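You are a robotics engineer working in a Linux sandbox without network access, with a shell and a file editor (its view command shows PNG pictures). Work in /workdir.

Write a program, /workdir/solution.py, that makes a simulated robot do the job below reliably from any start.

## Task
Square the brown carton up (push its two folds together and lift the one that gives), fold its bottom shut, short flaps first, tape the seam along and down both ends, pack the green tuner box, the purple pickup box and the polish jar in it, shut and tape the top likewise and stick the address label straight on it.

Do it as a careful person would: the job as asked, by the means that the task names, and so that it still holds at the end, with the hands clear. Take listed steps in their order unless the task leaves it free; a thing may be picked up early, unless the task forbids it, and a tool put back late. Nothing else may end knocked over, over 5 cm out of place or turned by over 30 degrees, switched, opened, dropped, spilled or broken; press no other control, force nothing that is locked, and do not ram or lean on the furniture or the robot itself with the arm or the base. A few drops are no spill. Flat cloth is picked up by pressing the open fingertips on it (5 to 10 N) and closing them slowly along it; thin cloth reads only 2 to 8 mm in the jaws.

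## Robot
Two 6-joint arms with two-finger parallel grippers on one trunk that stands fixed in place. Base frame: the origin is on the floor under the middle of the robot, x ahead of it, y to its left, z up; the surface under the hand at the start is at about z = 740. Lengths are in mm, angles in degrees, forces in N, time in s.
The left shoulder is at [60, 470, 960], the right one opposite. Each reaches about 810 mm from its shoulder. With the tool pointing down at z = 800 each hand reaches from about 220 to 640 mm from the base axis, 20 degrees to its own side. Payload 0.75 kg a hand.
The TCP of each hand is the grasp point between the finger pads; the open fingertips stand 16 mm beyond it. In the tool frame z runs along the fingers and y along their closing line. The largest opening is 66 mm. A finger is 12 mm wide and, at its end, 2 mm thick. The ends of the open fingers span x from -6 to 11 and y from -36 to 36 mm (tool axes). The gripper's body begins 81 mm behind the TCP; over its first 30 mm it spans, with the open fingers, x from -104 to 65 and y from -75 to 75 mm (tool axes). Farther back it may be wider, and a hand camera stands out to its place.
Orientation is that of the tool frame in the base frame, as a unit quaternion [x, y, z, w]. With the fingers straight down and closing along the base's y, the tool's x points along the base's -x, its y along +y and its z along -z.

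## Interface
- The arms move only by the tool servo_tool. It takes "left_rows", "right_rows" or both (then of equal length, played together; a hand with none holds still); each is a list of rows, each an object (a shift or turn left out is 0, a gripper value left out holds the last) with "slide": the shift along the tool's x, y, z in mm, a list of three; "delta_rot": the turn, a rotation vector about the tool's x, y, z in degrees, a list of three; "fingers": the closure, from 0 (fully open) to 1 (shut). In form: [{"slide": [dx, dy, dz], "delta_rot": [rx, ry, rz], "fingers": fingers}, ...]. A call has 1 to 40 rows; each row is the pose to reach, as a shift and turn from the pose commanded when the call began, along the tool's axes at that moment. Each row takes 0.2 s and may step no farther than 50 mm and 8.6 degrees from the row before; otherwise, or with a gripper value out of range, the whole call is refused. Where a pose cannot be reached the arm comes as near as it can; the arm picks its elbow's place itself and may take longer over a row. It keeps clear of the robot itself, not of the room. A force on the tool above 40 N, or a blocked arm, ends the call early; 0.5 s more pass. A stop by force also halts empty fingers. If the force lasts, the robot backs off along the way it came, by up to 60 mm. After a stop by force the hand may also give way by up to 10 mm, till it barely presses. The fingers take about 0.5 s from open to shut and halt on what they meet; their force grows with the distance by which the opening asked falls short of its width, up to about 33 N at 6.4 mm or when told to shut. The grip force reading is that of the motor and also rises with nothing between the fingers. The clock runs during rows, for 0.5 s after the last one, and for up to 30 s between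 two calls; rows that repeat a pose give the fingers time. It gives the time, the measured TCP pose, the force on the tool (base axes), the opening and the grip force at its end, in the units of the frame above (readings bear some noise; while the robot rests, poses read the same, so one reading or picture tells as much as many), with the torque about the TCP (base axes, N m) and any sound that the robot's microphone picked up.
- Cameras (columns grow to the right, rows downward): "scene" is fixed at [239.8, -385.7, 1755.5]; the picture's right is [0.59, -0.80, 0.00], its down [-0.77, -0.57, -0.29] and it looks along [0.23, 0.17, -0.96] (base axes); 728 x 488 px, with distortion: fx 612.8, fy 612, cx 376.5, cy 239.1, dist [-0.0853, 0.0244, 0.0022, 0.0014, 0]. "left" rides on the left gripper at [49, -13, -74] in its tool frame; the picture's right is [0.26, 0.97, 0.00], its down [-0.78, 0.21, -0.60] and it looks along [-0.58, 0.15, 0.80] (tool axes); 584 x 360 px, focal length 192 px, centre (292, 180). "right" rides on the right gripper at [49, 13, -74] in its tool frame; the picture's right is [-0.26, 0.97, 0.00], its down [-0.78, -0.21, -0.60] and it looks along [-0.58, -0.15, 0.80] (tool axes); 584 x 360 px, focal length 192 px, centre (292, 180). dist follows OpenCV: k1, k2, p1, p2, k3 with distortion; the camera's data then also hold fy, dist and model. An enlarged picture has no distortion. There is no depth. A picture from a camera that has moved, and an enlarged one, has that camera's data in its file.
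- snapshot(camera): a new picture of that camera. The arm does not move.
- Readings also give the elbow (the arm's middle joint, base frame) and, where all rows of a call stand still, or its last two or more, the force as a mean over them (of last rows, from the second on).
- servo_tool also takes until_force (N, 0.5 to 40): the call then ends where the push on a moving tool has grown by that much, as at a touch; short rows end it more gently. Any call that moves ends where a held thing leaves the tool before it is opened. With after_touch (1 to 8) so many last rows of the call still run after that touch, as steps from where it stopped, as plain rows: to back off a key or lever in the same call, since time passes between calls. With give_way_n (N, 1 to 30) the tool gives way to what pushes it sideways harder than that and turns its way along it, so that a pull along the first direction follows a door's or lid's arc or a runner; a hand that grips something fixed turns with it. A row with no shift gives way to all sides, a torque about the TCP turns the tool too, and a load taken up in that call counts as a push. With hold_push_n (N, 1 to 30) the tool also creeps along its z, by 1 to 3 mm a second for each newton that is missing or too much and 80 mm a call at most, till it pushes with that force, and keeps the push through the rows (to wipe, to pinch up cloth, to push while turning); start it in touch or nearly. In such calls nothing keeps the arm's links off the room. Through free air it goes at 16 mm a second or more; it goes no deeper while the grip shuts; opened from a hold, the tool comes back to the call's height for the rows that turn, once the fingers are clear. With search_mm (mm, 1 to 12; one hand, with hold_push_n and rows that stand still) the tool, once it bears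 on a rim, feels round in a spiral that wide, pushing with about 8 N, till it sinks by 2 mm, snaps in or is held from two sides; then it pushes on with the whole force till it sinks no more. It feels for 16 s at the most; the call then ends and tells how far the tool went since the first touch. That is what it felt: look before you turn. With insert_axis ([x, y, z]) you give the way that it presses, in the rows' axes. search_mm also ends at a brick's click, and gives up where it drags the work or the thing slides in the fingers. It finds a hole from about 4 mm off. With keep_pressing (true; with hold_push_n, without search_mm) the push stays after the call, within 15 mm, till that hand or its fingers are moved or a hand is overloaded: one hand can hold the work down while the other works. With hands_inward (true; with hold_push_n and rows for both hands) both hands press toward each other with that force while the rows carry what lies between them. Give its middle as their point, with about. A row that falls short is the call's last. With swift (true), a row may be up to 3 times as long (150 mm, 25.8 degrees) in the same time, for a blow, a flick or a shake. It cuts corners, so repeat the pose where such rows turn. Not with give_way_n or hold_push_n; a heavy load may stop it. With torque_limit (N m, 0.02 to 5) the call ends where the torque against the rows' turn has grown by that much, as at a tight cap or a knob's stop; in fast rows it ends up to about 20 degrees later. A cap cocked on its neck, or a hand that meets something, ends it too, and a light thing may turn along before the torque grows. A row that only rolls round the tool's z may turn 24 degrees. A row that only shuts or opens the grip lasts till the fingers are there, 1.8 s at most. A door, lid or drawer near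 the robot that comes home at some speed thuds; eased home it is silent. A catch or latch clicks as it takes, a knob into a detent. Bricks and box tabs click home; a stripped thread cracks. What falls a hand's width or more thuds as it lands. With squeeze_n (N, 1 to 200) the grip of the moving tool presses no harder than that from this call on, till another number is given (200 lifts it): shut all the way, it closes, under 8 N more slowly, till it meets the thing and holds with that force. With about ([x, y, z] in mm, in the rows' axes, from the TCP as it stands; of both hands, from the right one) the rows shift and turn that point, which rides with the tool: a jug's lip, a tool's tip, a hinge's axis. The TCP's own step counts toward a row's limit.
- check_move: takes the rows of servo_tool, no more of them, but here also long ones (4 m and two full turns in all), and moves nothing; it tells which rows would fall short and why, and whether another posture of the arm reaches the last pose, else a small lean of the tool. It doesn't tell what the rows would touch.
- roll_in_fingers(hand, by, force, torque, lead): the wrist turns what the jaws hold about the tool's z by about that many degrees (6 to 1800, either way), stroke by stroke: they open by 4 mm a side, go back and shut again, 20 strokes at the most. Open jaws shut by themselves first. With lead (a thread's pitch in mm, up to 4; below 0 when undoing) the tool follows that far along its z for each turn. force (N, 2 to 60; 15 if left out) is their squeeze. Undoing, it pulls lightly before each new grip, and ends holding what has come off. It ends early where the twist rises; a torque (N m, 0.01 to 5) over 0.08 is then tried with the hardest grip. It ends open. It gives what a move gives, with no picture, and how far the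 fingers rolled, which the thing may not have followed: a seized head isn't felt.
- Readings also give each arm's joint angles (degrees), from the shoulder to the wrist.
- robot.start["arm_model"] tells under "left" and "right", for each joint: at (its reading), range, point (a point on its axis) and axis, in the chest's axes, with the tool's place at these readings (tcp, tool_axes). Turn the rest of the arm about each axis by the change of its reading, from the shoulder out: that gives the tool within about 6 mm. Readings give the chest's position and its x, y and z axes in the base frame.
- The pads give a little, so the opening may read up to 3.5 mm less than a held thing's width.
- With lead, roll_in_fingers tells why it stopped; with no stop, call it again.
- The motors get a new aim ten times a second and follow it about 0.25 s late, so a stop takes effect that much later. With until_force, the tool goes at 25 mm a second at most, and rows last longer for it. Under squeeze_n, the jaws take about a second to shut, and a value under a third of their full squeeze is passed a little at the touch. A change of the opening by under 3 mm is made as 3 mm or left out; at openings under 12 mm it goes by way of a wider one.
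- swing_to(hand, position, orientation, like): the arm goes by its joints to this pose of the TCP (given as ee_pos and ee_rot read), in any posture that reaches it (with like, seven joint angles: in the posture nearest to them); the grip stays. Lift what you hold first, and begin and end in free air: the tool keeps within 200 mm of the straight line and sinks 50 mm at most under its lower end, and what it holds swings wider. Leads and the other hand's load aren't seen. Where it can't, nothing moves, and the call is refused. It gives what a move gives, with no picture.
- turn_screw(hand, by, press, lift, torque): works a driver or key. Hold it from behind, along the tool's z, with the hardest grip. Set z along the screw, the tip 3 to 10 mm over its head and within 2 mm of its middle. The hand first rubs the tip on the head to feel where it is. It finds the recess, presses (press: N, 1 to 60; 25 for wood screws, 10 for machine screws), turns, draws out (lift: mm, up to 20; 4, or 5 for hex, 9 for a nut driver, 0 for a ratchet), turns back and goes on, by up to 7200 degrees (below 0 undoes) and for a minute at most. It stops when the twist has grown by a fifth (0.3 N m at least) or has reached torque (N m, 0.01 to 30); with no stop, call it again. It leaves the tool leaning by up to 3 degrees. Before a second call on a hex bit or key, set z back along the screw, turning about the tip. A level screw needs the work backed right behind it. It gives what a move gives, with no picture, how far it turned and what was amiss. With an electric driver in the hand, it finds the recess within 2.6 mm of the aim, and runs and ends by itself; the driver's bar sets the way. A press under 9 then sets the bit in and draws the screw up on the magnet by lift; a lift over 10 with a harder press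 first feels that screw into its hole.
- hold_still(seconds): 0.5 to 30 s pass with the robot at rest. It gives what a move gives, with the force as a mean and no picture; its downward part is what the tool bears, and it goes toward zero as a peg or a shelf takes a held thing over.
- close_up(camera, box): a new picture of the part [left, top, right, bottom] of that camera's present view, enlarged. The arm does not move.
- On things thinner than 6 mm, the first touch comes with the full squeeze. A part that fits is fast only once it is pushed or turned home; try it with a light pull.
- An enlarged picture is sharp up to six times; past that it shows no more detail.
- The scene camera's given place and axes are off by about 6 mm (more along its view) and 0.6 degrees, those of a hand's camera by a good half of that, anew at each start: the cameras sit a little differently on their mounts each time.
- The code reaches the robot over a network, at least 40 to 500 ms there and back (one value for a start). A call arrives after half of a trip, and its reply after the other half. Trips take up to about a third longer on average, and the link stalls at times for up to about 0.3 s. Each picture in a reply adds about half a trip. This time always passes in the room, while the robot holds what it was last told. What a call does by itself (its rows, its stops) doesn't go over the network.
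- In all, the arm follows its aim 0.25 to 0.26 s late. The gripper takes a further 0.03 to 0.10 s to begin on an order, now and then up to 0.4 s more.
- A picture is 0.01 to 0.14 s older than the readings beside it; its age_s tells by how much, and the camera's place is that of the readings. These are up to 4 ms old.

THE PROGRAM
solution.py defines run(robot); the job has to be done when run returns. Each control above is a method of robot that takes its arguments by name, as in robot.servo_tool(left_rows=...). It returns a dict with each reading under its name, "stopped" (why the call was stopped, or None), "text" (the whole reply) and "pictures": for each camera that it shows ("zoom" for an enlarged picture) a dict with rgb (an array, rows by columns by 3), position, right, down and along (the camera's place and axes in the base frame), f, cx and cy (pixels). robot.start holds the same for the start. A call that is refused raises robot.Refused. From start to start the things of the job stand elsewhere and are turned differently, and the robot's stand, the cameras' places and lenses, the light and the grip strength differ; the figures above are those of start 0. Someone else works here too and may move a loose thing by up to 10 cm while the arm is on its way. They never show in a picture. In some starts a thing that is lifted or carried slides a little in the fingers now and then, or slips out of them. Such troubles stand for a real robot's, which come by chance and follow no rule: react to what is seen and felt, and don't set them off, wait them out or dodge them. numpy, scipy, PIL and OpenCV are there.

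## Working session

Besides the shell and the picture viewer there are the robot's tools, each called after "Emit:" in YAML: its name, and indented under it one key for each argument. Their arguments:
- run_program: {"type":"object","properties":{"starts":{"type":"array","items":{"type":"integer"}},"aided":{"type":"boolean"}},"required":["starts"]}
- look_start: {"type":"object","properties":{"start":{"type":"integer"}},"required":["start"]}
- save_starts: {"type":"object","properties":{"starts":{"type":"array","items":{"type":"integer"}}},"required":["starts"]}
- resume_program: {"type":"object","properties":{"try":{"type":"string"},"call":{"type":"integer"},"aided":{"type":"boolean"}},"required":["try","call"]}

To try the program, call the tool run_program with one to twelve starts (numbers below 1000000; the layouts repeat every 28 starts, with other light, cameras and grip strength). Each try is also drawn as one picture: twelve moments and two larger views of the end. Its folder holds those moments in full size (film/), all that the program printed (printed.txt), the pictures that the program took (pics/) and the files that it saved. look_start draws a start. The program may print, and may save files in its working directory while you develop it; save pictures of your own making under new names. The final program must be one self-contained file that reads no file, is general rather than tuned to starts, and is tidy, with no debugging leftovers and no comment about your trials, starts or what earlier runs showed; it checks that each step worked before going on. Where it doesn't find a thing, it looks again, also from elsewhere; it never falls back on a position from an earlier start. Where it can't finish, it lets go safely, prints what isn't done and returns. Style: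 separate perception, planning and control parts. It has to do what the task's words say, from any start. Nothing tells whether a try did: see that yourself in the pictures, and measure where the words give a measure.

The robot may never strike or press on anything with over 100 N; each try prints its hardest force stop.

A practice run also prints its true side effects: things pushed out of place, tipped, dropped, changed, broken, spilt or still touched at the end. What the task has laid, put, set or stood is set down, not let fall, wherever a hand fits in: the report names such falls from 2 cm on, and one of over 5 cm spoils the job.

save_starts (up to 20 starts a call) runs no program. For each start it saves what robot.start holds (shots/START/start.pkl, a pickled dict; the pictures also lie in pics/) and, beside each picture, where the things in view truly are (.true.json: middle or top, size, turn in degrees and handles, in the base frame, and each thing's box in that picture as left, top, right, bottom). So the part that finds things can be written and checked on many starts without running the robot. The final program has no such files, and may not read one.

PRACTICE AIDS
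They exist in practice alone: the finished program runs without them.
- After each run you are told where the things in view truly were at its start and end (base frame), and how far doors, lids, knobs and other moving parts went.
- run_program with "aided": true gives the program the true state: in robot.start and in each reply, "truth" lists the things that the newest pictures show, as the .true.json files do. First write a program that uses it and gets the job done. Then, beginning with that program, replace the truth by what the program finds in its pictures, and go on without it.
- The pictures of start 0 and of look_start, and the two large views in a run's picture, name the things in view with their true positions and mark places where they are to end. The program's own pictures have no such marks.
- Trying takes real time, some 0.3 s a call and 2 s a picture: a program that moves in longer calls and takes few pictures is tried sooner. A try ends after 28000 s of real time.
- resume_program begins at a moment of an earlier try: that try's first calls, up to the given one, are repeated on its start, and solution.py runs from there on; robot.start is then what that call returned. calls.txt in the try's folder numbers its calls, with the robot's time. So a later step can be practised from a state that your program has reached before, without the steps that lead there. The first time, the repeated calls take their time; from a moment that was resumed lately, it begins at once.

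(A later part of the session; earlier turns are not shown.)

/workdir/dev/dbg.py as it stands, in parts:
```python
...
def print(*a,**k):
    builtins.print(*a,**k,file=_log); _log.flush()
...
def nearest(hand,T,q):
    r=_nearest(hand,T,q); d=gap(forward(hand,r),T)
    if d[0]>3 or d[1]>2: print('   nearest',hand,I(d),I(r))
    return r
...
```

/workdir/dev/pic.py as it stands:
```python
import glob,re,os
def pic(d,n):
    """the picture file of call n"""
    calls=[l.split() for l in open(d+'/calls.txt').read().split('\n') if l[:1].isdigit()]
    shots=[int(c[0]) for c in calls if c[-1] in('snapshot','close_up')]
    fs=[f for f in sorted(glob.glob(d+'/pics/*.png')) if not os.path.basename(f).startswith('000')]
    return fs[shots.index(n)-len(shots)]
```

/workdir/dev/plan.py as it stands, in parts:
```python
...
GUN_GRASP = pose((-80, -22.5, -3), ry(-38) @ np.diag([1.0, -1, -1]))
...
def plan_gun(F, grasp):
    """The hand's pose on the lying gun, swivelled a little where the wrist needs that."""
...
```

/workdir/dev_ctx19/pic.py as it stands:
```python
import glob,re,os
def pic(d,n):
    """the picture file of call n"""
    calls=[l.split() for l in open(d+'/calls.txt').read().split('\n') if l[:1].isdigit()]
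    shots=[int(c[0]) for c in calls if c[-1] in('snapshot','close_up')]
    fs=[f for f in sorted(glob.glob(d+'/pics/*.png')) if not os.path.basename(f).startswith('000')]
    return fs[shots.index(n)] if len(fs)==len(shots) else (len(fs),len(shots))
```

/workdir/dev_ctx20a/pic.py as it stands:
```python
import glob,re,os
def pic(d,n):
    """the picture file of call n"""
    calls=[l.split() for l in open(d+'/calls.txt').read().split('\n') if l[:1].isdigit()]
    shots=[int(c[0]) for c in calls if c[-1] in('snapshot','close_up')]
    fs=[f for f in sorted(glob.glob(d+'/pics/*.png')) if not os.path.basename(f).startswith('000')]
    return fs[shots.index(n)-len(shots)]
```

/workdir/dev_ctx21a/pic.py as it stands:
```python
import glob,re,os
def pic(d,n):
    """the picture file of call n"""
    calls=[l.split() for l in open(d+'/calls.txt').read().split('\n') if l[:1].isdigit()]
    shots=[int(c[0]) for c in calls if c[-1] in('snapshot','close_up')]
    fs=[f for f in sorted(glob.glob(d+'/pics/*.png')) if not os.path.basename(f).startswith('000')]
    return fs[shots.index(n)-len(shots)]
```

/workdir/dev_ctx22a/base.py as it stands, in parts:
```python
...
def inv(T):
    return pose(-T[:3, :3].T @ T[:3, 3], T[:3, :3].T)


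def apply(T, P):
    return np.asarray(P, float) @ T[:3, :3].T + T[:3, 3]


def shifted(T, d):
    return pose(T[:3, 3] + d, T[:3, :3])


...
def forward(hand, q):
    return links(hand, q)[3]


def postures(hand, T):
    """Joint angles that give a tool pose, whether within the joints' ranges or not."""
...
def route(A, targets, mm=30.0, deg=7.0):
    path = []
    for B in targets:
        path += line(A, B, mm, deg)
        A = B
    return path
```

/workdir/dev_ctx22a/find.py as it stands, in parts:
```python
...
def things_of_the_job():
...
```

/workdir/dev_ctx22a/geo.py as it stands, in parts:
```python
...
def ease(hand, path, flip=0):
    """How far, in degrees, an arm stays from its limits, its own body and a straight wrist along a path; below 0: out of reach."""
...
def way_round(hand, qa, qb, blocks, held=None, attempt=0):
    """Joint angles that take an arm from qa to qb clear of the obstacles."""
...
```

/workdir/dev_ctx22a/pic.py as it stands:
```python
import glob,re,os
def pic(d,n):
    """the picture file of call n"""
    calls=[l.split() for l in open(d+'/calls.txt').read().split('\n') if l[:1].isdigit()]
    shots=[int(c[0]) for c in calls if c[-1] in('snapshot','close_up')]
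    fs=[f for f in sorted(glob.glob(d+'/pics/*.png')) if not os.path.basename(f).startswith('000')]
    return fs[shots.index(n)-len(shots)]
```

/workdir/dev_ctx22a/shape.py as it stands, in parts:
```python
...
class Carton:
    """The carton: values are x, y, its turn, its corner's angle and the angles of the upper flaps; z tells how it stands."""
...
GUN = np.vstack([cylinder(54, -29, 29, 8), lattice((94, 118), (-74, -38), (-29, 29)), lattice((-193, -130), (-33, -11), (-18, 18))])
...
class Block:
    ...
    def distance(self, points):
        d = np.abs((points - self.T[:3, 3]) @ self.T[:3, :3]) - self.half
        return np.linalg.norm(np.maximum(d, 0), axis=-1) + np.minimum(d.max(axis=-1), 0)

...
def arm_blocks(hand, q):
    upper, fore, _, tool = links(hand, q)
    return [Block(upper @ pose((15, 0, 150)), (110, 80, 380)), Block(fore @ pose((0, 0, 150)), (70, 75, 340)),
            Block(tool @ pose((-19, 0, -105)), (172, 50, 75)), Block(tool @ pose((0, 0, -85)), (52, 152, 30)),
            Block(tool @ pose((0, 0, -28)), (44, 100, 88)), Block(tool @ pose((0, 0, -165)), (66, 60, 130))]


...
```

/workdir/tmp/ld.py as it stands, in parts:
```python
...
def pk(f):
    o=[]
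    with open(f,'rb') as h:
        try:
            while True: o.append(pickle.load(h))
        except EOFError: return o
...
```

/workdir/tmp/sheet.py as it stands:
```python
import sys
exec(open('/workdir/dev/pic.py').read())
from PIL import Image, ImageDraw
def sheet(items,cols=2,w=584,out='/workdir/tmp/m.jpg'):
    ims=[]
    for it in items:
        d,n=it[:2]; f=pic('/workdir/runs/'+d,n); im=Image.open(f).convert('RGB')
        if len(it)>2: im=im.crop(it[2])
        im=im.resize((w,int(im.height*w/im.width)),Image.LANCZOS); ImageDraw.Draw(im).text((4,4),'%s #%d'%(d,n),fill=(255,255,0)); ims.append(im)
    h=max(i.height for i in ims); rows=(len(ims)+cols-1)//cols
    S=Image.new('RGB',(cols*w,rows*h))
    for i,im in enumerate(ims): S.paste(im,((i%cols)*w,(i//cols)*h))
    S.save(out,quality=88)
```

```bash
cd /workdir && cat > tmp/ret.py <<'E'
exec(open('/workdir/tmp/ld.py').read())
for d,n,row in (('105_start232',284,55),('105_start237',296,59),('105_start239',638,45),('105_start227',567,40)):
    sts=pk('/workdir/runs/'+d+'/states.pkl'); mv=pk('/workdir/runs/'+d+'/moves.pkl'); st=sts[-1]
    T=things_of_the_job(); 
    for k,(v,z) in st['things'].items():
        if k=='carton': continue
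        T[k].values,T[k].z=v,z
    cv,cz=st['things']['carton']; C=Carton(cz); C.values=cv; T['carton']=C
    m=[x for x in mv if x['n']==n][0]; nx=[x for x in mv if x['n']>n and x['h']=='right'][0]
    l=[x for x in mv if x['n']==n+1][0]
    on=st['job'].get('on_gun',GUN_GRASP)
    home=T['tape gun'].frame; G=plan_gun(home,GUN_GRASP); A=shifted(G,110*Z)
    path=[A]+route(A,[G],60,15); flip=int(min(ease('right',path,1),12)>min(ease('right',path,0),12)+2)
    q=nearest('right',A,postures('right',A)[flip])
    blocks=[b for k,t in T.items() if t.values is not None and k!='tape gun' for b in t.blocks]+arm_blocks('left',l['q'])
    held=apply(inv(GUN_GRASP),GUN)
    way=way_round('right',m['want'],q,blocks,held)
    print(d,'home',T['tape gun'].values,'leaflet',T['leaflet'].values,'rows',len(way),'q',q,'stop q',nx['q'],'truth gun',st['truth'].get('red tape gun',{}).get('centre'))
    prev=None
    for i,w in enumerate(way):
        F=forward('right',w); P=apply(F,held); com=apply(F@inv(GUN_GRASP),(-15,-8,0))
        if i%3==0 or i>len(way)-8: print('  ',i+1,w,F[:3,3],'low %.0f'%(P[:,2].min()-740),'leaf %.0f'%min(b.distance(P).min() for b in T['leaflet'].blocks),'com',com,'v %.0f'%(0 if prev is None else np.linalg.norm(com-prev)*5),'y.z %.2f'%F[2,1])
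        prev=com
E
python3 dev/t9.py "exec(open('/workdir/tmp/ret.py').read())"; grep -n "class Carton" -A22 dev/shape.py
```

```text
plan reach the tape gun 0 0.1
105_start232 home [ 557. -517.   11.] leaflet [ 749. -182.    2.] rows 50 q [-20.  10. 125.  60.  22.  96.] stop q [-20.   4. 123.  81.  23.  77.] truth gun [514.0, -541.0, 769.0]
   1 [ 84.  32.  35. -59. 102.  22.] [ 280.   -3. 1191.] low 262 leaf 494 com [ 293.  -54. 1149.] v 0 y.z -0.62
   4 [ 81.  25.  30. -60. 114.  14.] [ 282.  -87. 1257.] low 327 leaf 549 com [ 285. -139. 1215.] v 178 y.z -0.60
   7 [ 74.  21.  33. -56. 112.  15.] [ 318. -122. 1266.] low 331 leaf 531 com [ 316. -172. 1221.] v 98 y.z -0.55
   10 [ 65.  18.  41. -48. 104.  21.] [ 371. -138. 1248.] low 308 leaf 478 com [ 366. -183. 1199.] v 92 y.z -0.46
   13 [ 57.  15.  48. -41.  95.  26.] [ 419. -162. 1228.] low 283 leaf 431 com [ 410. -200. 1174.] v 86 y.z -0.35
   16 [ 48.  12.  55. -34.  87.  32.] [ 458. -194. 1207.] low 261 leaf 391 com [ 445. -222. 1148.] v 80 y.z -0.21
   19 [ 39.   9.  63. -26.  78.  38.] [ 491. -231. 1186.] low 245 leaf 356 com [ 473. -248. 1124.] v 73 y.z -0.04
   22 [ 30.   6.  70. -19.  70.  43.] [ 515. -273. 1166.] low 232 leaf 325 com [ 496. -276. 1103.] v 68 y.z 0.14
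   25 [ 22.   3.  78. -11.  61.  49.] [ 533. -320. 1150.] low 229 leaf 296 com [ 515. -307. 1087.] v 66 y.z 0.33
   28 [13.  0. 85. -4. 53. 54.] [ 544. -371. 1137.] low 236 leaf 269 com [ 531. -342. 1078.] v 69 y.z 0.50
   31 [ 4. -3. 92.  3. 44. 60.] [ 548. -427. 1126.] low 254 leaf 245 com [ 545. -385. 1074.] v 79 y.z 0.65
   34 [ -5.  -6. 100.  11.  36.  66.] [ 544. -487. 1117.] low 261 leaf 227 com [ 555. -437. 1074.] v 94 y.z 0.76
   37 [-13.  -8. 107.  18.  27.  71.] [ 528. -552. 1108.] low 268 leaf 223 com [ 556. -500. 1077.] v 111 y.z 0.83
   40 [-22. -11. 114.  25.  19.  77.] [ 500. -619. 1099.] low 272 leaf 265 com [ 544. -572. 1081.] v 129 y.z 0.84
   43 [-24.  -7. 119.  35.  17.  83.] [ 495. -625. 1042.] low 231 leaf 260 com [ 545. -583. 1034.] v 125 y.z 0.69
   44 [-23.  -5. 120.  38.  18.  85.] [ 497. -617. 1016.] low 211 leaf 245 com [ 548. -575. 1011.] v 123 y.z 0.60
   45 [-23.  -3. 121.  42.  18.  87.] [ 498. -607.  991.] low 193 leaf 231 com [ 550. -567.  989.] v 121 y.z 0.51
   46 [-22.  -0. 122.  46.  19.  89.] [ 497. -597.  966.] low 175 leaf 218 com [ 551. -559.  966.] v 119 y.z 0.41
   47 [-22.   2. 123.  49.  20.  91.] [ 495. -587.  942.] low 158 leaf 206 com [ 551. -551.  944.] v 118 y.z 0.31
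   48 [-21.   5. 123.  53.  20.  93.] [ 492. -577.  919.] low 142 leaf 195 com [ 550. -543.  922.] v 116 y.z 0.20
   49 [-20.   7. 124.  56.  21.  95.] [ 488. -566.  897.] low 126 leaf 185 com [ 547. -535.  900.] v 115 y.z 0.10
   50 [-20.  10. 125.  60.  22.  96.] [ 483. -555.  876.] low 110 leaf 177 com [ 544. -528.  879.] v 114 y.z -0.00
plan reach the tape gun 5 0.2
105_start237 home [ 572. -462.   14.] leaflet [ 714. -137.    7.] rows 61 q [-13.  11. 123.  58.  23.  97.] stop q [-12.   4. 123.  70.  20.  94.] truth gun [531.0, -486.0, 769.0]
   1 [ 89.  13.  71. -56.  79.  34.] [ 234.    0. 1170.] low 237 leaf 459 com [ 263.  -39. 1125.] v 0 y.z -0.56
   4 [ 94.   6.  74. -49.  67.  34.] [ 167.   21. 1204.] low 260 leaf 528 com [ 198.    0. 1149.] v 139 y.z -0.37
   7 [ 94.  -1.  77. -41.  57.  37.] [ 135.   20. 1234.] low 288 leaf 593 com [ 159.   14. 1172.] v 61 y.z -0.15
   10 [ 86.  -4.  80. -33.  53.  46.] [ 182.   -1. 1238.] low 302 leaf 575 com [ 190.   -0. 1172.] v 55 y.z 0.14
   13 [ 77.  -8.  83. -24.  49.  55.] [ 225.  -27. 1246.] low 330 leaf 563 com [ 218.  -15. 1181.] v 56 y.z 0.42
   16 [ 68. -12.  86. -16.  44.  64.] [ 263.  -58. 1258.] low 378 leaf 556 com [ 245.  -31. 1199.] v 65 y.z 0.66
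   19 [ 60. -16.  90.  -7.  40.  73.] [ 297.  -93. 1272.] low 416 leaf 552 com [ 274.  -52. 1225.] v 77 y.z 0.84
   22 [ 51. -20.  93.   1.  36.  82.] [ 326. -133. 1289.] low 450 leaf 553 com [ 303.  -78. 1258.] v 90 y.z 0.94
   25 [ 43. -24.  96.  10.  31.  91.] [ 350. -177. 1307.] low 487 leaf 556 com [ 333. -114. 1295.] v 103 y.z 0.96
   28 [ 34. -28.  99.  18.  27. 100.] [ 369. -225. 1326.] low 532 leaf 562 com [ 361. -160. 1333.] v 113 y.z 0.88
   31 [ 26. -32. 102.  27.  23. 109.] [ 380. -277. 1344.] low 527 leaf 571 com [ 383. -216. 1370.] v 121 y.z 0.71
   34 [ 17. -36. 106.  35.  18. 118.] [ 384. -332. 1360.] low 523 leaf 587 com [ 397. -283. 1403.] v 127 y.z 0.48
   37 [  9. -40. 109.  44.  14. 127.] [ 379. -388. 1374.] low 526 leaf 602 com [ 398. -356. 1429.] v 131 y.z 0.20
   40 [  0. -44. 112.  52.   9. 136.] [ 366. -444. 1383.] low 533 leaf 619 com [ 386. -432. 1446.] v 132 y.z -0.10
   43 [ -4. -39. 114.  55.   9. 135.] [ 402. -466. 1343.] low 496 leaf 582 com [ 429. -458. 1404.] v 170 y.z -0.15
   46 [ -5. -31. 116.  56.  12. 129.] [ 454. -473. 1272.] low 435 leaf 488 com [ 492. -460. 1325.] v 167 y.z -0.08
   49 [ -7. -23. 117.  56.  14. 123.] [ 493. -482. 1195.] low 371 leaf 389 com [ 539. -464. 1239.] v 163 y.z -0.01
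   52 [ -8. -14. 118.  57.  16. 116.] [ 516. -490. 1114.] low 305 leaf 297 com [ 569. -468. 1148.] v 159 y.z 0.04
   55 [-10.  -6. 120.  57.  18. 110.] [ 525. -498. 1032.] low 240 leaf 225 com [ 582. -471. 1055.] v 155 y.z 0.06
   56 [-10.  -3. 120.  57.  19. 108.] [ 525. -500. 1005.] low 219 leaf 207 com [ 582. -472. 1024.] v 153 y.z 0.06
   57 [-11.  -0. 121.  58.  20. 106.] [ 523. -501.  978.] low 199 leaf 190 com [ 580. -472.  994.] v 151 y.z 0.05
   58 [-11.   3. 121.  58.  21. 104.] [ 519. -502.  952.] low 179 leaf 175 com [ 577. -472.  964.] v 150 y.z 0.04
   59 [-12.   6. 122.  58.  21. 102.] [ 514. -503.  926.] low 159 leaf 162 com [ 572. -471.  935.] v 148 y.z 0.03
   60 [-12.   8. 122.  58.  22.  99.] [ 508. -504.  901.] low 136 leaf 150 com [ 565. -470.  907.] v 146 y.z 0.02
   61 [-13.  11. 123.  58.  23.  97.] [ 500. -504.  876.] low 110 leaf 139 com [ 557. -469.  879.] v 144 y.z -0.00
plan reach the tape gun 5 0.1
105_start239 home [ 553. -667.   -5.] leaflet [ 622. -327.  -10.] rows 56 q [-36.  15. 117.  55.  26.  98.] stop q [-38.  15. 126. 105.  27.  51.] truth gun [509.0, -677.0, 769.0]
   1 [ 80.  19.  71. -52.  80.  35.] [ 300.  -17. 1102.] low 170 leaf 355 com [ 316.  -66. 1059.] v 0 y.z -0.58
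   4 [ 79.  11.  72. -47.  70.  35.] [ 287.   -6. 1162.] low 219 leaf 394 com [ 308.  -40. 1109.] v 100 y.z -0.40
   7 [ 79.   3.  73. -43.  60.  35.] [ 268.   -6. 1232.] low 285 leaf 456 com [ 292.  -22. 1172.] v 120 y.z -0.21
   10 [ 79.  -5.  74. -38.  49.  35.] [ 244.  -20. 1309.] low 370 leaf 525 com [ 269.  -17. 1248.] v 139 y.z -0.04
   13 [ 79. -13.  75. -33.  39.  35.] [ 215.  -52. 1390.] low 468 leaf 595 com [ 240.  -29. 1332.] v 157 y.z 0.10
   16 [ 70. -12.  77. -26.  39.  40.] [ 269.  -61. 1355.] low 435 leaf 535 com [ 284.  -39. 1294.] v 98 y.z 0.27
   19 [ 61. -11.  80. -19.  40.  46.] [ 321.  -80. 1321.] low 411 leaf 478 com [ 327.  -56. 1259.] v 95 y.z 0.44
   22 [ 53. -10.  82. -13.  40.  52.] [ 370. -108. 1288.] low 396 leaf 427 com [ 367.  -80. 1227.] v 93 y.z 0.59
   25 [44. -9. 85. -6. 40. 58.] [ 415. -143. 1256.] low 388 leaf 382 com [ 405. -108. 1200.] v 91 y.z 0.71
   28 [35. -8. 87.  1. 40. 64.] [ 454. -185. 1226.] low 365 leaf 344 com [ 441. -142. 1177.] v 91 y.z 0.80
   31 [27. -7. 90.  8. 40. 70.] [ 486. -233. 1198.] low 346 leaf 311 com [ 475. -181. 1158.] v 92 y.z 0.83
   34 [18. -6. 92. 15. 41. 76.] [ 512. -285. 1173.] low 333 leaf 273 com [ 506. -226. 1143.] v 95 y.z 0.82
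   37 [10. -5. 94. 22. 41. 81.] [ 530. -340. 1149.] low 323 leaf 218 com [ 534. -276. 1130.] v 100 y.z 0.76
   40 [ 1. -4. 97. 29. 41. 87.] [ 542. -398. 1128.] low 318 leaf 172 com [ 557. -333. 1120.] v 106 y.z 0.65
   43 [-8. -3. 99. 36. 41. 93.] [ 546. -457. 1109.] low 317 leaf 138 com [ 575. -397. 1112.] v 113 y.z 0.50
   46 [-16.  -2. 102.  43.  42.  99.] [ 542. -517. 1092.] low 311 leaf 115 com [ 584. -466. 1104.] v 120 y.z 0.32
   49 [-25.  -1. 104.  50.  42. 105.] [ 531. -576. 1077.] low 290 leaf 101 com [ 584. -541. 1096.] v 127 y.z 0.11
   50 [-27.   1. 106.  51.  40. 104.] [ 530. -595. 1048.] low 265 leaf 66 com [ 585. -562. 1065.] v 186 y.z 0.09
   51 [-28.   3. 108.  52.  37. 103.] [ 526. -612. 1019.] low 240 leaf 34 com [ 584. -582. 1034.] v 186 y.z 0.07
   52 [-30.   6. 110.  53.  35. 102.] [ 520. -629.  990.] low 215 leaf 43 com [ 579. -602. 1003.] v 186 y.z 0.05
   53 [-32.   8. 112.  53.  33. 101.] [ 511. -644.  961.] low 190 leaf 65 com [ 572. -621.  972.] v 185 y.z 0.04
   54 [-33.  10. 113.  54.  31. 100.] [ 500. -659.  932.] low 167 leaf 65 com [ 563. -638.  941.] v 185 y.z 0.02
   55 [-35.  13. 115.  55.  29.  99.] [ 486. -671.  904.] low 139 leaf 74 com [ 551. -654.  910.] v 184 y.z 0.01
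   56 [-36.  15. 117.  55.  26.  98.] [ 471. -682.  876.] low 110 leaf 87 com [ 536. -668.  879.] v 184 y.z -0.00
plan reach the tape gun 0 0.1
105_start227 home [ 704. -593.    5.] leaflet [ 727. -165.   -3.] rows 40 q [-20.  32.  87.  32.  29. 131.] stop q [-22.  31.  87.  43.  30. 117.] truth gun [667.0, -597.0, 769.0]
   1 [ 76.   8.  90. -62.  71.  41.] [ 329.  -74. 1109.] low 184 leaf 375 com [ 352. -122. 1069.] v 0 y.z -0.65
   4 [ 73.   1.  86. -63.  83.  33.] [ 341. -146. 1190.] low 270 leaf 409 com [ 358. -198. 1152.] v 188 y.z -0.68
   7 [ 67.  -0.  84. -58.  82.  37.] [ 370. -172. 1197.] low 263 leaf 395 com [ 379. -220. 1151.] v 89 y.z -0.56
   10 [ 58.   2.  82. -51.  74.  48.] [ 415. -177. 1175.] low 230 leaf 354 com [ 416. -211. 1118.] v 81 y.z -0.31
   13 [ 50.   4.  81. -43.  66.  58.] [ 459. -189. 1158.] low 218 leaf 315 com [ 455. -205. 1093.] v 75 y.z -0.03
   16 [ 41.   6.  80. -35.  57.  69.] [ 505. -208. 1147.] low 218 leaf 275 com [ 498. -204. 1080.] v 76 y.z 0.26
   19 [ 33.   8.  79. -27.  49.  79.] [ 550. -237. 1142.] low 241 leaf 234 com [ 546. -211. 1080.] v 86 y.z 0.53
   22 [ 24.  10.  77. -20.  41.  90.] [ 595. -277. 1144.] low 278 leaf 193 com [ 599. -234. 1093.] v 104 y.z 0.74
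   25 [ 16.  12.  76. -12.  33. 100.] [ 636. -330. 1151.] low 307 leaf 155 com [ 652. -276. 1116.] v 128 y.z 0.86
   28 [  7.  14.  75.  -4.  24. 110.] [ 670. -398. 1163.] low 339 leaf 160 com [ 700. -340. 1148.] v 153 y.z 0.88
   31 [ -1.  16.  74.   3.  16. 121.] [ 693. -480. 1177.] low 383 leaf 162 com [ 734. -428. 1184.] v 178 y.z 0.79
   34 [-10.  18.  73.  11.   8. 131.] [ 700. -574. 1193.] low 378 leaf 217 com [ 748. -537. 1221.] v 200 y.z 0.60
   35 [-11.  21.  75.  15.  12. 131.] [ 700. -590. 1134.] low 326 leaf 183 com [ 752. -556. 1158.] v 327 y.z 0.53
   36 [-13.  23.  77.  18.  15. 131.] [ 695. -602. 1076.] low 277 leaf 165 com [ 751. -571. 1097.] v 317 y.z 0.44
   37 [-15.  25.  80.  22.  19. 131.] [ 684. -612. 1021.] low 232 leaf 163 com [ 743. -584. 1037.] v 307 y.z 0.34
   38 [-17.  28.  82.  25.  22. 131.] [ 669. -619.  969.] low 191 leaf 167 com [ 729. -594.  981.] v 294 y.z 0.23
   39 [-18.  30.  85.  29.  26. 131.] [ 649. -622.  920.] low 151 leaf 170 com [ 711. -600.  928.] v 281 y.z 0.12
   40 [-20.  32.  87.  32.  29. 131.] [ 626. -622.  876.] low 110 leaf 170 com [ 690. -602.  879.] v 266 y.z -0.00
64:class Carton:
65-    """The carton: values are x, y, its turn, its corner's angle and the angles of the upper flaps; z tells how it stands."""
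66-
67-    name = 'carton'
68-    LYING, BOTTOM_UP, TOP_UP = TABLE, TABLE + 136.5, TABLE + 53.5
69-
70-    def __init__(self, values=None, z=TABLE):
71-        self.values, self.z = None if values is None else np.array(values, float), z
72-
73-    @property
74-    def base(self):
75-        return place(*self.values[:3])
76-
77-    @property
78-    def frame(self):
79-        x, y, yaw, corner = self.values[:4]
80-        return lying_frame(x, y, yaw, corner) if self.z == self.LYING else place(x, y, yaw + 90, self.z)
81-
82-    @property
83-    def seam(self):
84-        """The frame in the middle of the upper opening, at the height of the short flaps' hinges."""
85-        return self.frame @ pose((0, 0, hinge_height(WIDTH)))
86-
```

```bash
cd /workdir && python3 - <<'E'
exec(open('tmp/sheet.py').read())
import glob
from PIL import Image
ims=[]
for s in (227,232,237,239):
    d='runs/105_start%d/pics/'%s
    fs=sorted(glob.glob(d+'*_scene.png'))
    ims+= [fs[0],fs[-1]]
S=Image.new('RGB',(2*600,4*402))
for i,f in enumerate(ims): S.paste(Image.open(f).convert('RGB').resize((600,402)),((i%2)*600,(i//2)*402))
S.save('tmp/m.jpg',quality=88)
E
```

```text
(no output)
```

View /workdir/tmp/m.jpg

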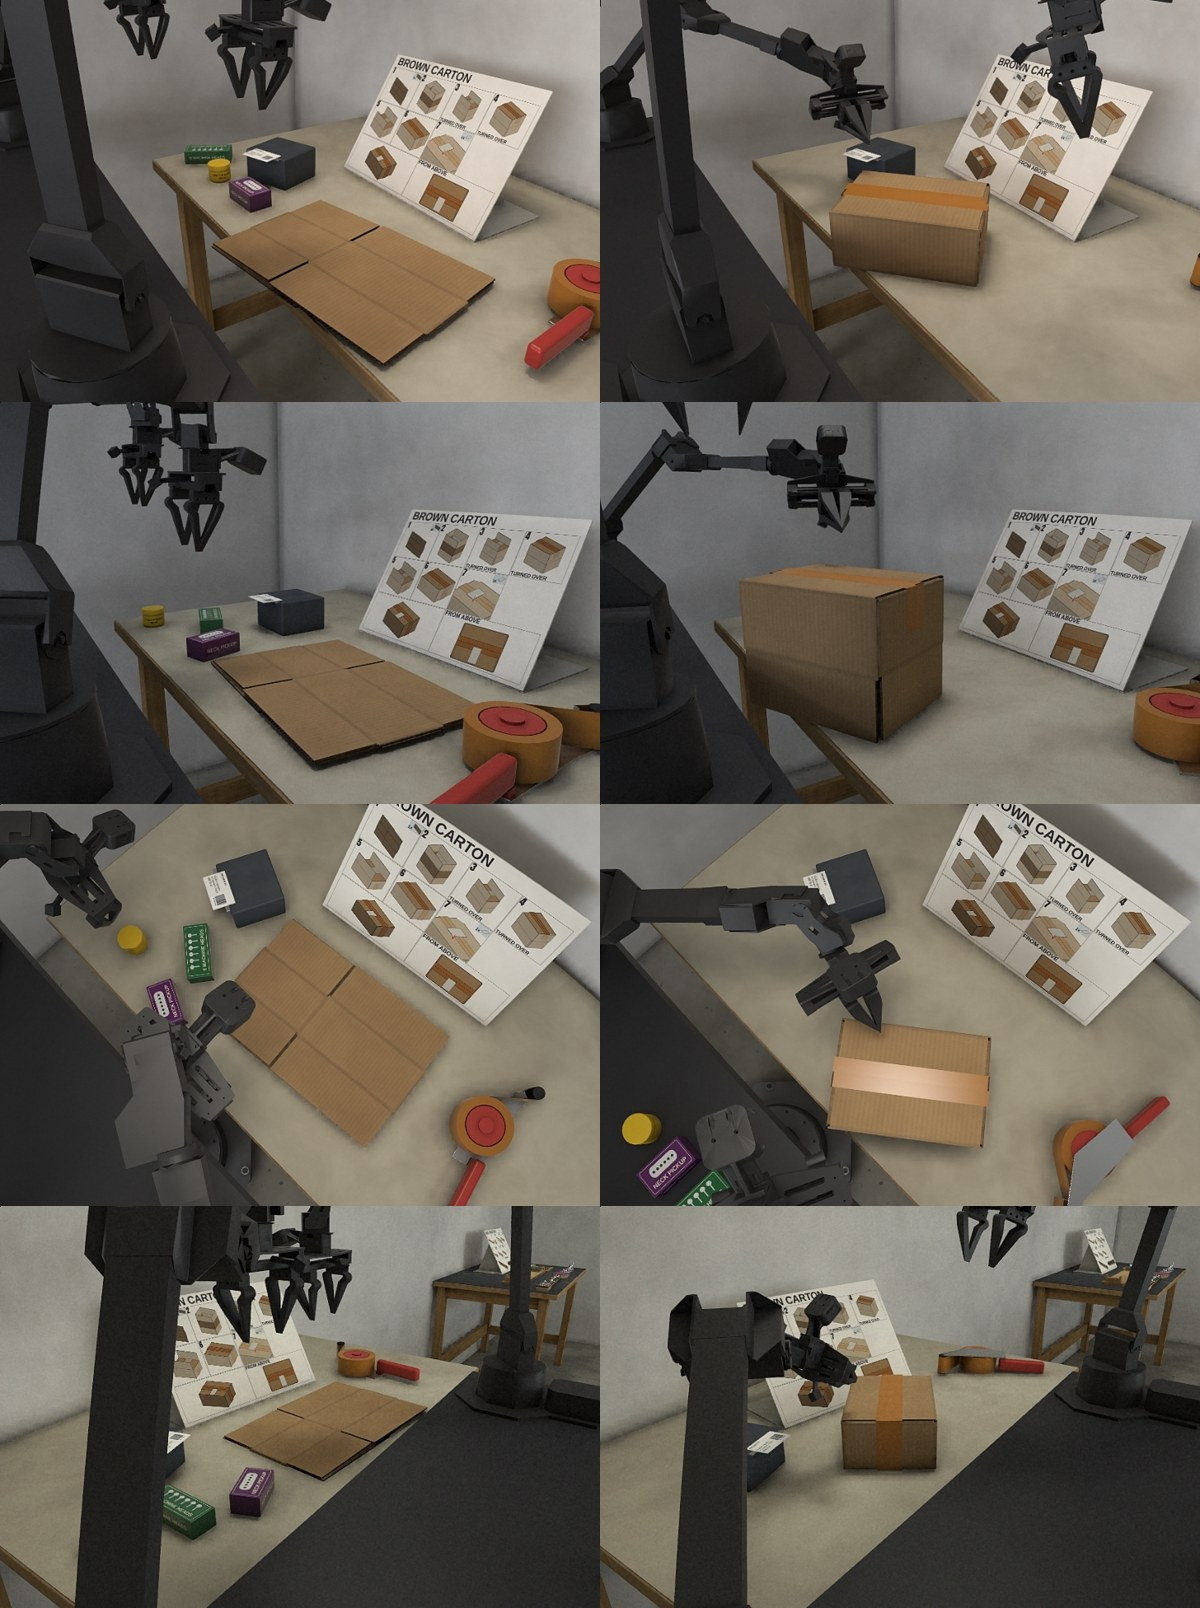

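```bash
cd /workdir && sed -n 1,140p dev/find.py
```

```text
def fingertip_parts(_):
    """The ends of the open fingers, in the tool frame."""
    return {'dark': [np.vstack([lattice((-1 - 0.16 * d, 10.4 + 0.223 * d), [k * (33 + w) for w in (0, 0.6 + 0.38 * d)], (15.1 - d,))
                                for d in (0, 36)]) for k in (-1, 1)]}


class Thing:
    """A thing on a level surface: its solids by colour, patches that give it away from above, and how it may be turned.

    A patch is (colour, height, size, middle); values are x, y and the turn of the thing's frame.
    """

    def __init__(self, name, solids, patches, turns, boxes):
        self.name, self.solids, self.patches, self.turns, self.boxes = name, solids, patches, turns, boxes
        self.values, self.z, self.stance = None, TABLE, pose()

    @property
    def frame(self):
        return place(*self.values, self.z) @ self.stance

    @property
    def blocks(self):
        return [standing_block(self.frame @ foot, size) for size, foot in self.boxes]

    def parts(self, values):
        return {colour: [apply(place(*values, self.z), s) for s in solids] for colour, solids in self.solids.items()}


class Item(Thing):
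    """A thing that is to be packed. After a fall a box may lie on its side, which changes its size, or stand on its end."""

    def __init__(self, name):
        super().__init__(name, {}, [], range(0, 180, 10) if name in BOXES else (0,), [])
        self.lay(ITEMS[name])

    def lay(self, size, on_end=False):
        length, width, height = self.size = size
        self.stance = pose((height / 2, 0, length / 2), ry(-90)) if on_end else pose()
        solid = apply(self.stance, cuboid(size, (0, 0, height / 2)) if self.name in BOXES else cylinder(length / 2, 0, height))
        extent = np.ptp(solid, axis=0)
        self.solids, self.patches, self.boxes = {self.name: [solid]}, [(self.name, extent[2] / 2, extent[:2] + 6, (0, 0))], [(size, pose())]


def things_of_the_job():
    flat = carton_solids(lying_frame(0, 0, 0, 2.0), 2.0, (0,) * 4, (0,) * 4)
    things = [Thing('flat carton', {'brown': [s - TABLE * Z for s in flat]}, [('brown', 8, (274, 412), (0, -85))],
                    range(-40, 41, 5), [((274, 414, 14), pose(-85 * Y))]),
              Thing('tape gun', {'red': [HANDLE + 29 * Z], 'brown': [ROLL + 29 * Z]},
                    [('red', 35, (129, 26), (-125, -24)), ('brown', 35, (96, 96), (0, 0))], range(-70, 71, 7),
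                    [((108, 108, 58), pose()), ((140, 26, 48), pose((-124, -23, 0))), ((70, 60, 58), pose((85, -46, 0)))]),
              Thing('label feeder', {'white': [cuboid(LABEL, (-60, 0, FEEDER[2]))]},
                    [('white', FEEDER[2], LABEL[:2], (-60, 0)), ('dark', 50, (110, 120), (10, 0))], range(-60, 61, 8),
                    [(FEEDER, pose()), ((46, 76, 77), pose(-60 * X))]),
              Thing('leaflet', {'white': [apply(EASEL, cuboid((1, 420, 297), (0, 0, 148)))]}, [('white', 0, (30, 400), (15, 0))], range(-21, 22, 3),
                    [((160, 430, 305), EASEL @ pose(75 * X))])]
    return {t.name: t for t in things + [Item(name) for name in ITEMS]}


def search(views, thing, middle, reach, cell=4.0):
    """Where, within reach of the middle, the views best show the thing's patches; and how well, up to 1."""
    half = int(np.ceil(max(np.hypot(*(np.abs(m) + np.divide(s, 2))) for _, _, s, m in thing.patches) / cell)) + 5
    xs, ys = (c + cell * np.arange(-half - int(r / cell), half + int(r / cell) + 1) for c, r in zip(middle, np.broadcast_to(reach, 2)))
    grid = np.dstack(np.meshgrid(xs, ys, indexing='ij'))
    maps = []
    for colour, height, _, _ in thing.patches:
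        points = np.dstack([grid, np.full(grid.shape[:2], thing.z + height)])
        total, weight = np.zeros((2, *grid.shape[:2]), np.float32)
        for view in views:
            px = view.project(points)
            seen = sample(view.hidden, px, 1) == 0
            total += seen * (2 * sample(view.score(colour), px) - 1)
            weight += seen
        maps.append(total / (weight + 0.05))
    local, found = cell * np.dstack(np.meshgrid(*[np.arange(-half, half + 1)] * 2, indexing='ij')), []
    for turn in thing.turns:
        match = 0
        for evidence, (_, _, size, centre) in zip(maps, thing.patches):
            out = (np.abs(local @ rz(turn)[:2, :2] - centre) - np.divide(size, 2)).max(2)
            inside, ring = out < 0, (out > 2) & (out < 18)
            match = match + cv2.matchTemplate(evidence, (inside / inside.sum() - ring / ring.sum()).astype(np.float32), cv2.TM_CCORR)
        i, j = np.unravel_index(np.argmax(match), match.shape)
        found.append((float(match[i, j]) / 2 / len(maps), xs[i + half], ys[j + half], turn))
    quality, *values = max(found)
    return np.array(values, float), quality


def locate(views, thing, middle, reach):
    """Finds a thing near the middle and notes its place; tells whether it did."""
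    values, quality = search(views, thing, middle, reach)
    if quality < 0.22:
        return False
    model = Model(thing.parts, values, (20, 20, 20 if len(thing.turns) > 1 else 0.01), views)
    fit([model], (12, 8, 5, 4, 3, 3))
    if model.agreement < 0.4 or model.seen < 15:
        return False
    thing.values = model.values
    return True


def locate_leaflet(views, leaflet, middle, reach):
    """The leaflet's foot shows its distance and its turn; where it stands along that line is told by its outline."""
    foot, _ = search(views, leaflet, middle, reach)
    models = [Model(leaflet.parts, foot + along * direction(foot[2] + 90), (30, 40, 10), views) for along in (-160, -80, 0, 80, 160)]
    for model in models:
        fit([model], (20, 14, 9, 6, 4, 3))
    model = max(models, key=lambda m: m.seen)
    leaflet.values = model.values if model.seen > 40 else None


def shown_area(views, thing):
    """How much of a thing's outline, in mm², the views show to have its colour, less what they show not to."""
    total = 0.0
    for view in views:
        scale = np.linalg.norm(view.pose()[:3, 3] - thing.frame[:3, 3]) / view.f[0]
        for colour, solids in thing.parts(thing.values).items():
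            total += scale ** 2 * (2 * view.score(colour) - 1)[(view.cover(solids) > 0) & (view.hidden == 0)].sum()
    return total


def locate_fallen(views, box):
    """Finds on which of its faces a box has come to lie, and where."""
    flat, middle, found = ITEMS[box.name], box.values[:2], [(-np.inf, (box.size,), box.values)]
    for stance in ((flat,), ((flat[0], flat[2], flat[1]),), (flat, True)):
        box.lay(*stance)
        if locate(views, box, middle, 60):
            found.append((shown_area(views, box), stance, box.values))
    _, stance, box.values = max(found, key=lambda f: f[0])
    box.lay(*stance)


def search_carton(views, guess, reach, turn):
    """The guess, shifted and turned so that it lies on brown in all the views."""
    shifts = lattice(*[np.arange(-reach, reach + 1, 12.0)] * 2, (0,))
    found = []
    for angle in np.arange(-turn, turn + 1, 7.0):
        carton = Carton(guess.values + np.eye(8)[2] * angle, guess.z)
        points = np.vstack([[0.8 * p + 0.2 * s.mean(0) for p in s[[0, 3, 5, 6]]] for s in carton.solids])
        match = 0
        for view in views:
            px = view.project(points + shifts[:, None])
```

```bash
cd /workdir && sed -n 120,220p dev/dbg.py; grep -n "def fit_gun" -A22 dev/find.py; grep -H "on_gun\|gun fit\|see_gun\|GRASP" runs/105*/log.txt | cut -c1-170 | head -40
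```

```text
Job.see_carton=see

def keep(name,views,*extra):
    with open('keep_%s.pkl'%name,'ab') as f: pickle.dump(([{k:(v.__dict__ if k=='optics' else v) for k,v in w.__dict__.items() if k not in('scores','tones')} for w in views],extra),f)
AIDED=lambda: bool(TRUTH)
def wrap(name,after,cls=Job):
    f=getattr(cls,name)
    def g(self,*a,**k):
        r=f(self,*a,**k); after(self,r,*a); return r
    setattr(cls,name,g)
def fmt(x):
    if isinstance(x,(tuple,list)): return '('+' '.join(fmt(v) for v in x)+')'
    if isinstance(x,dict): return fmt(list(x.values()))
    if isinstance(x,np.ndarray): return I(x[:3,3]) if x.shape==(4,4) else I(x.ravel()[:8])
    return '%.3g'%x if isinstance(x,(float,int)) else str(x)
_best=best
def best(options,cost,what,limit=4.0):
    r=_best(options,cost,what,limit)
    if what not in('look','watch the carton','reach the platform') and sys._getframe(2).f_code.co_name!='cost': print('plan',what[:18],fmt(r)[:70],'%.1f'%cost(r))
    return r
_nearest=nearest
def nearest(hand,T,q):
    r=_nearest(hand,T,q); d=gap(forward(hand,r),T)
    if d[0]>3 or d[1]>2: print('   nearest',hand,I(d),I(r))
    return r
for _n,_h in dict(lift_fold=(),bend_corners=('right',),pull_square=(),fold_right=('right',),pin_right=('right',),fold_left=('left',),hand_over=(),fold_long=('left',),steady=('left',),take_gun=('right',)).items():
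    wrap(_n,lambda j,r,*a,n=_n,h=_h:(show(n,*h),AIDED() and truth()))
wrap('ease_off',lambda j,r,h:print('   ease',I(j.rig.arm[h].lag),'%.0f'%-j.rig.arm[h].push[2]))
wrap('bend_back',lambda j,r,*a:show('bend_back','left'))
wrap('take_over',lambda j,r,*a:show('take_over','right'))
wrap('put',lambda j,r,h,*a:show('put',h))
wrap('press_down',lambda j,r,h,*a:print('   press',h[0],I(j.rig.arm[h].lag),'%.0f'%-j.rig.arm[h].push[2]))
wrap('follow_carton',lambda j,r,*a:(print('   follow #%d'%j.rig.robot.n,*LAST[-1:],I(j.carton.values),'err',true_carton())))
def show_gun(j,r,U,*a):
    rig=j.rig; A=rig.arm['right']; g=inv(U)@A.at@inv(j.on_gun)
    print('  gun #%d U%s %s phi %.0f lag %s w %.0f'%(rig.robot.n,I([(U-j.carton.seam)[:3,3]@U[:3,0]]),I(apply(g,ROLLER)),np.degrees(np.arctan2(-g[0,0],-g[2,0])),I(A.lag@U[:3,:3]),A.width),*re.findall('rip|snap',''.join(re.findall('heard:.*',rig.reply['text']))))
wrap('roll',show_gun)
_fit_gun=fit_gun
def fit_gun(views,hand,grasp):
    r=_fit_gun(views,hand,grasp); D=r[0]@inv(grasp); D=inv(r[0])@grasp; print('   gunfit',I(D[:3,3]),I(rotvec(D[:3,:3])),'%.2f'%r[1]); return r
_whole=tape_is_whole
def tape_is_whole(views,c):
    U=c.seam; r=_whole(views,c); J=lambda v:I(np.nan_to_num(100*v,nan=-99))
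    print('  TAPE',r,*['%s %s'%(n,J(tape_shown(views,apply(U,lattice((k*123.5,),(0,),np.arange(-4,-70,-8))),U[:3,1],k*U[:3,0]))) for n,k in(('R',-1),('L',1))],'T min',J(tape_shown(views,apply(U,lattice(np.linspace(-114,114,13),(0,),(5.75,))),U[:3,1],Z).min(keepdims=True)))
    keep('tape',views,c.values,c.z)
    if type(JOB.rig.robot._r).__name__!='Mock': zoom(apply(U,(125,0,-20)),90,'left'); zoom(apply(U,(-125,0,-20)),90,'right')
    return r

wrap('see_label',lambda j,r,F:print('   label #%d'%j.rig.robot.n,I(r[0]),'%.2f'%r[1],'at',I(F[:3,3]),'%.0f'%heading(F[:,0]),*[TRUTH.get('address label',{}).get(k) for k in('centre','yaw','tilt')]))
wrap('label',lambda j,r:type(j.rig.robot._r).__name__!='Mock' and zoom(j.carton.seam[:3,3],130))
wrap('carry',lambda j,r,*a:r or print('  LOST',a[1].name,I(j.lost)))
wrap('lower',lambda g,r,*a:r or show('BLOCKED',a[0]),Rig)
_fallen=locate_fallen
def locate_fallen(views,box):
    _fallen(views,box); print('   fallen',box.name,box.size,'on end' if box.stance[2,0]>0.5 else '',err(box))
155:def fit_gun(views, hand, grasp):
156-    """How the hand, at this pose, holds the tape gun; and how well the views agree with that."""
157-    def gun_frame(v):
158-        return hand @ pose(v[:3], from_rotvec(v[3:])) @ inv(grasp)
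159-
160-    def parts(v):
161-        return {'red': [apply(gun_frame(v), HANDLE)], 'brown': [apply(gun_frame(v), s) for s in (ROLL, STRIP, ON_ROLLER)]}
162-
163-    models = [Model(parts, (0, 0, 0, 0, swing, 0), (6, 4, 6, 2, 8, 2), views) for swing in (0, -7, 7)]
164-    for model in models:
165-        fit([model], (9, 6, 4, 3, 3))
166-    model = max(models, key=lambda m: m.seen)
167-    return inv(gun_frame(model.values)) @ hand, model.agreement if model.seen > 15 else 0.0
168-
169-
170-def fit_label(views, F):
171-    """The label's shift and turn from a frame, and how well the views agree with that."""
172-    model = Model(lambda v: {'white': [apply(F @ pose(v[:3], from_rotvec(v[3:])), cuboid(LABEL))]}, np.zeros(6), (10, 10, 3, 3, 3, 10), views)
173-    fit([model], (20, 14, 9, 6, 4, 3))
174-    return model.values, model.agreement if model.seen > 15 else 0.0
175-
176-
177-def tape_shown(views, points, across, normal):
```

```bash
cd /workdir && for d in runs/105* runs/099* runs/097* runs/093*; do echo -n "$(basename $d): "; grep -h "gunfit\|left the tool" $d/log.txt | sed -E 's/ +gunfit//; s/ +!([0-9]+) stopped.*\(([a-z]).*/ LOST\2#\1/' | tr '\n' '|'; echo; done; grep -h "gunfit" runs/094*/log.txt; cat runs/094_start15/log.txt | head -20 | cut -c1-160
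```

```text
105_start225:  0,-2,-2 1,-13,0 0.88| 0,-1,-2 1,-12,0 0.85|
105_start226:  -3,-2,0 0,1,0 0.74| -1,-1,0 1,0,0 0.72|
105_start227:  -5,-1,2 0,0,-1 0.62| -3,-2,-1 1,-3,-1 0.70| LOSTr#569|
105_start228:  -3,-1,-2 0,-1,-1 0.82| -3,-1,-2 0,0,-1 0.85|
105_start229:  -2,-1,0 0,-14,-1 0.71| -2,-2,-1 1,-15,-1 0.68|
105_start232:  1,-1,-3 1,-4,-1 0.71| LOSTr#287|
105_start234:  -5,1,2 0,-1,0 0.76| -3,0,3 0,-3,0 0.76|
105_start235: 
105_start237:  -5,-2,-2 0,-3,-2 0.91| LOSTr#299|
105_start238:  -1,0,-2 1,-3,-1 0.71| -2,0,-1 0,-4,-1 0.68|
105_start239:  LOSTl#64| LOSTl#81| -1,0,1 0,-12,0 0.72| -3,0,4 0,-14,0 0.51| -1,0,1 0,-12,0 0.00| 0,0,2 0,-13,0 0.79| LOSTr#641|
105_start240:  -4,-1,-2 0,-7,0 0.62| -3,-1,-2 0,-9,-1 0.73|
099_start16:  -2,-1,0 0,-13,-1 0.85| -4,-1,0 0,-6,-1 0.86|
099_start29:  -2,0,-1 0,-2,0 0.70| -1,0,1 0,-4,0 0.68|
099_start30:  -2,-3,-3 1,-1,-1 0.76| 0,-3,0 1,0,-1 0.59|
099_start31:  -4,-2,3 1,-18,-1 0.61| -3,-3,1 1,-15,-1 0.73|
099_start35:  -3,-1,-3 1,-2,0 0.76|
099_start42:  1,-1,0 0,-4,0 0.67| -1,-2,0 0,-10,0 0.58|
099_start43:  -3,-2,-1 1,-3,-1 0.64| -2,-2,-1 1,-3,-1 0.69|
099_start50:  LOSTl#69|
099_start54:  -2,0,0 0,-6,0 0.58| 0,0,-1 0,-1,0 0.68|
099_start84:  -3,0,1 0,-4,0 0.63| -2,0,1 0,-3,0 0.74|
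097_start17:  -1,-2,1 0,-14,0 0.63| -2,-2,-2 1,-15,-1 0.71|
097_start21:  0,1,-1 1,-8,-1 0.75| 0,-1,2 1,-12,0 0.70|
097_start22: 
097_start23:  -2,0,2 0,-10,0 0.57| -1,0,2 0,-12,0 0.83|
097_start24:  -3,3,3 0,-2,0 0.68| -2,1,2 1,-5,-1 0.77|
097_start25:  1,-2,2 0,-12,0 0.62| 0,-2,1 0,-11,-1 0.53|
097_start26:  -2,1,-2 0,0,0 0.76| -3,0,1 0,0,0 0.72|
097_start27:  0,0,1 0,-13,0 0.49| 0,0,-1 0,-3,0 0.49| 0,0,1 0,-10,0 0.39|
097_start56: 
097_start6:  -1,-2,-2 1,-14,-1 0.92| -2,-1,-1 1,-14,-1 0.91| 0,-2,-2 1,-13,-1 0.86| -3,-2,0 1,-16,-1 0.86|
093_start11:  -1,0,-1 0,-3,0 0.69| -1,0,-2 1,-2,0 0.86|
093_start13:  -2,0,1 0,-13,0 0.68| -2,0,2 0,-13,0 0.79|
093_start14: 
093_start15:  -4,-1,-4 0,-5,-1 0.87| LOSTr#480| LOSTr#494| LOSTr#508|
093_start28:  LOSTl#60|
093_start3: 
093_start44:  -3,-1,-2 0,-14,0 0.72| -2,-1,-2 0,-14,0 0.89|
093_start5: 
093_start7: 
093_start8:  -2,-2,-2 0,-3,-1 0.83| LOSTr#270| -2,-1,-2 0,-7,-1 0.85|
   see #474 0.93 433,-211,32,93,90,92,90,91 err 4,-2,0,5
plan reach the tape gun 5 0.1
err 7,5,0
31.1
[z0] #480 t=853 | R 478,-683,755 lag -1,-1,-2 F -5,3,3 w 22
[507.0, -674.0, 769.0] 0 -5.0 30.8
[z10] #482 t=854 | R 478,-682,762 lag -1,-2,1 F 6,-5,-14 w 22
[506.0, -672.0, 775.0] 2 -4.0 31.2
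[z20] #484 t=855 | R 477,-681,771 lag 0,-2,2 F 8,-6,-13 w 22
[505.0, -672.0, 783.0] 3 -4.0 30.9
[z35] #486 t=856 | R 476,-682,785 lag 1,-2,3 F 8,-7,-13 w 22
[504.0, -672.0, 798.0] 3 -4.0 30.8
[z50] #488 t=858 | R 476,-682,803 lag 1,-2,0 F 0,0,-6 w 28
[488.0, -687.0, 769.0] 0 -4.0 0.0
   !490 stopped in row 1 (right hand): the held thing left the tool; the commanded pose is now the measured one
[z70] #491 t=859 | R 477,-682,808 lag 0,0,0 F -2,1,0 w 0
[488.0, -687.0, 769.0] 0 -4.0 23.9
[z90] #493 t=862 | R 480,-686,855 lag -3,2,-12 F 0,2,-6 w 0
[488.0, -687.0, 769.0] 0 -4.0 24.1
[z110] #495 t=864 | R 480,-687,874 lag -2,3,-10 F 1,1,-7 w 0
```

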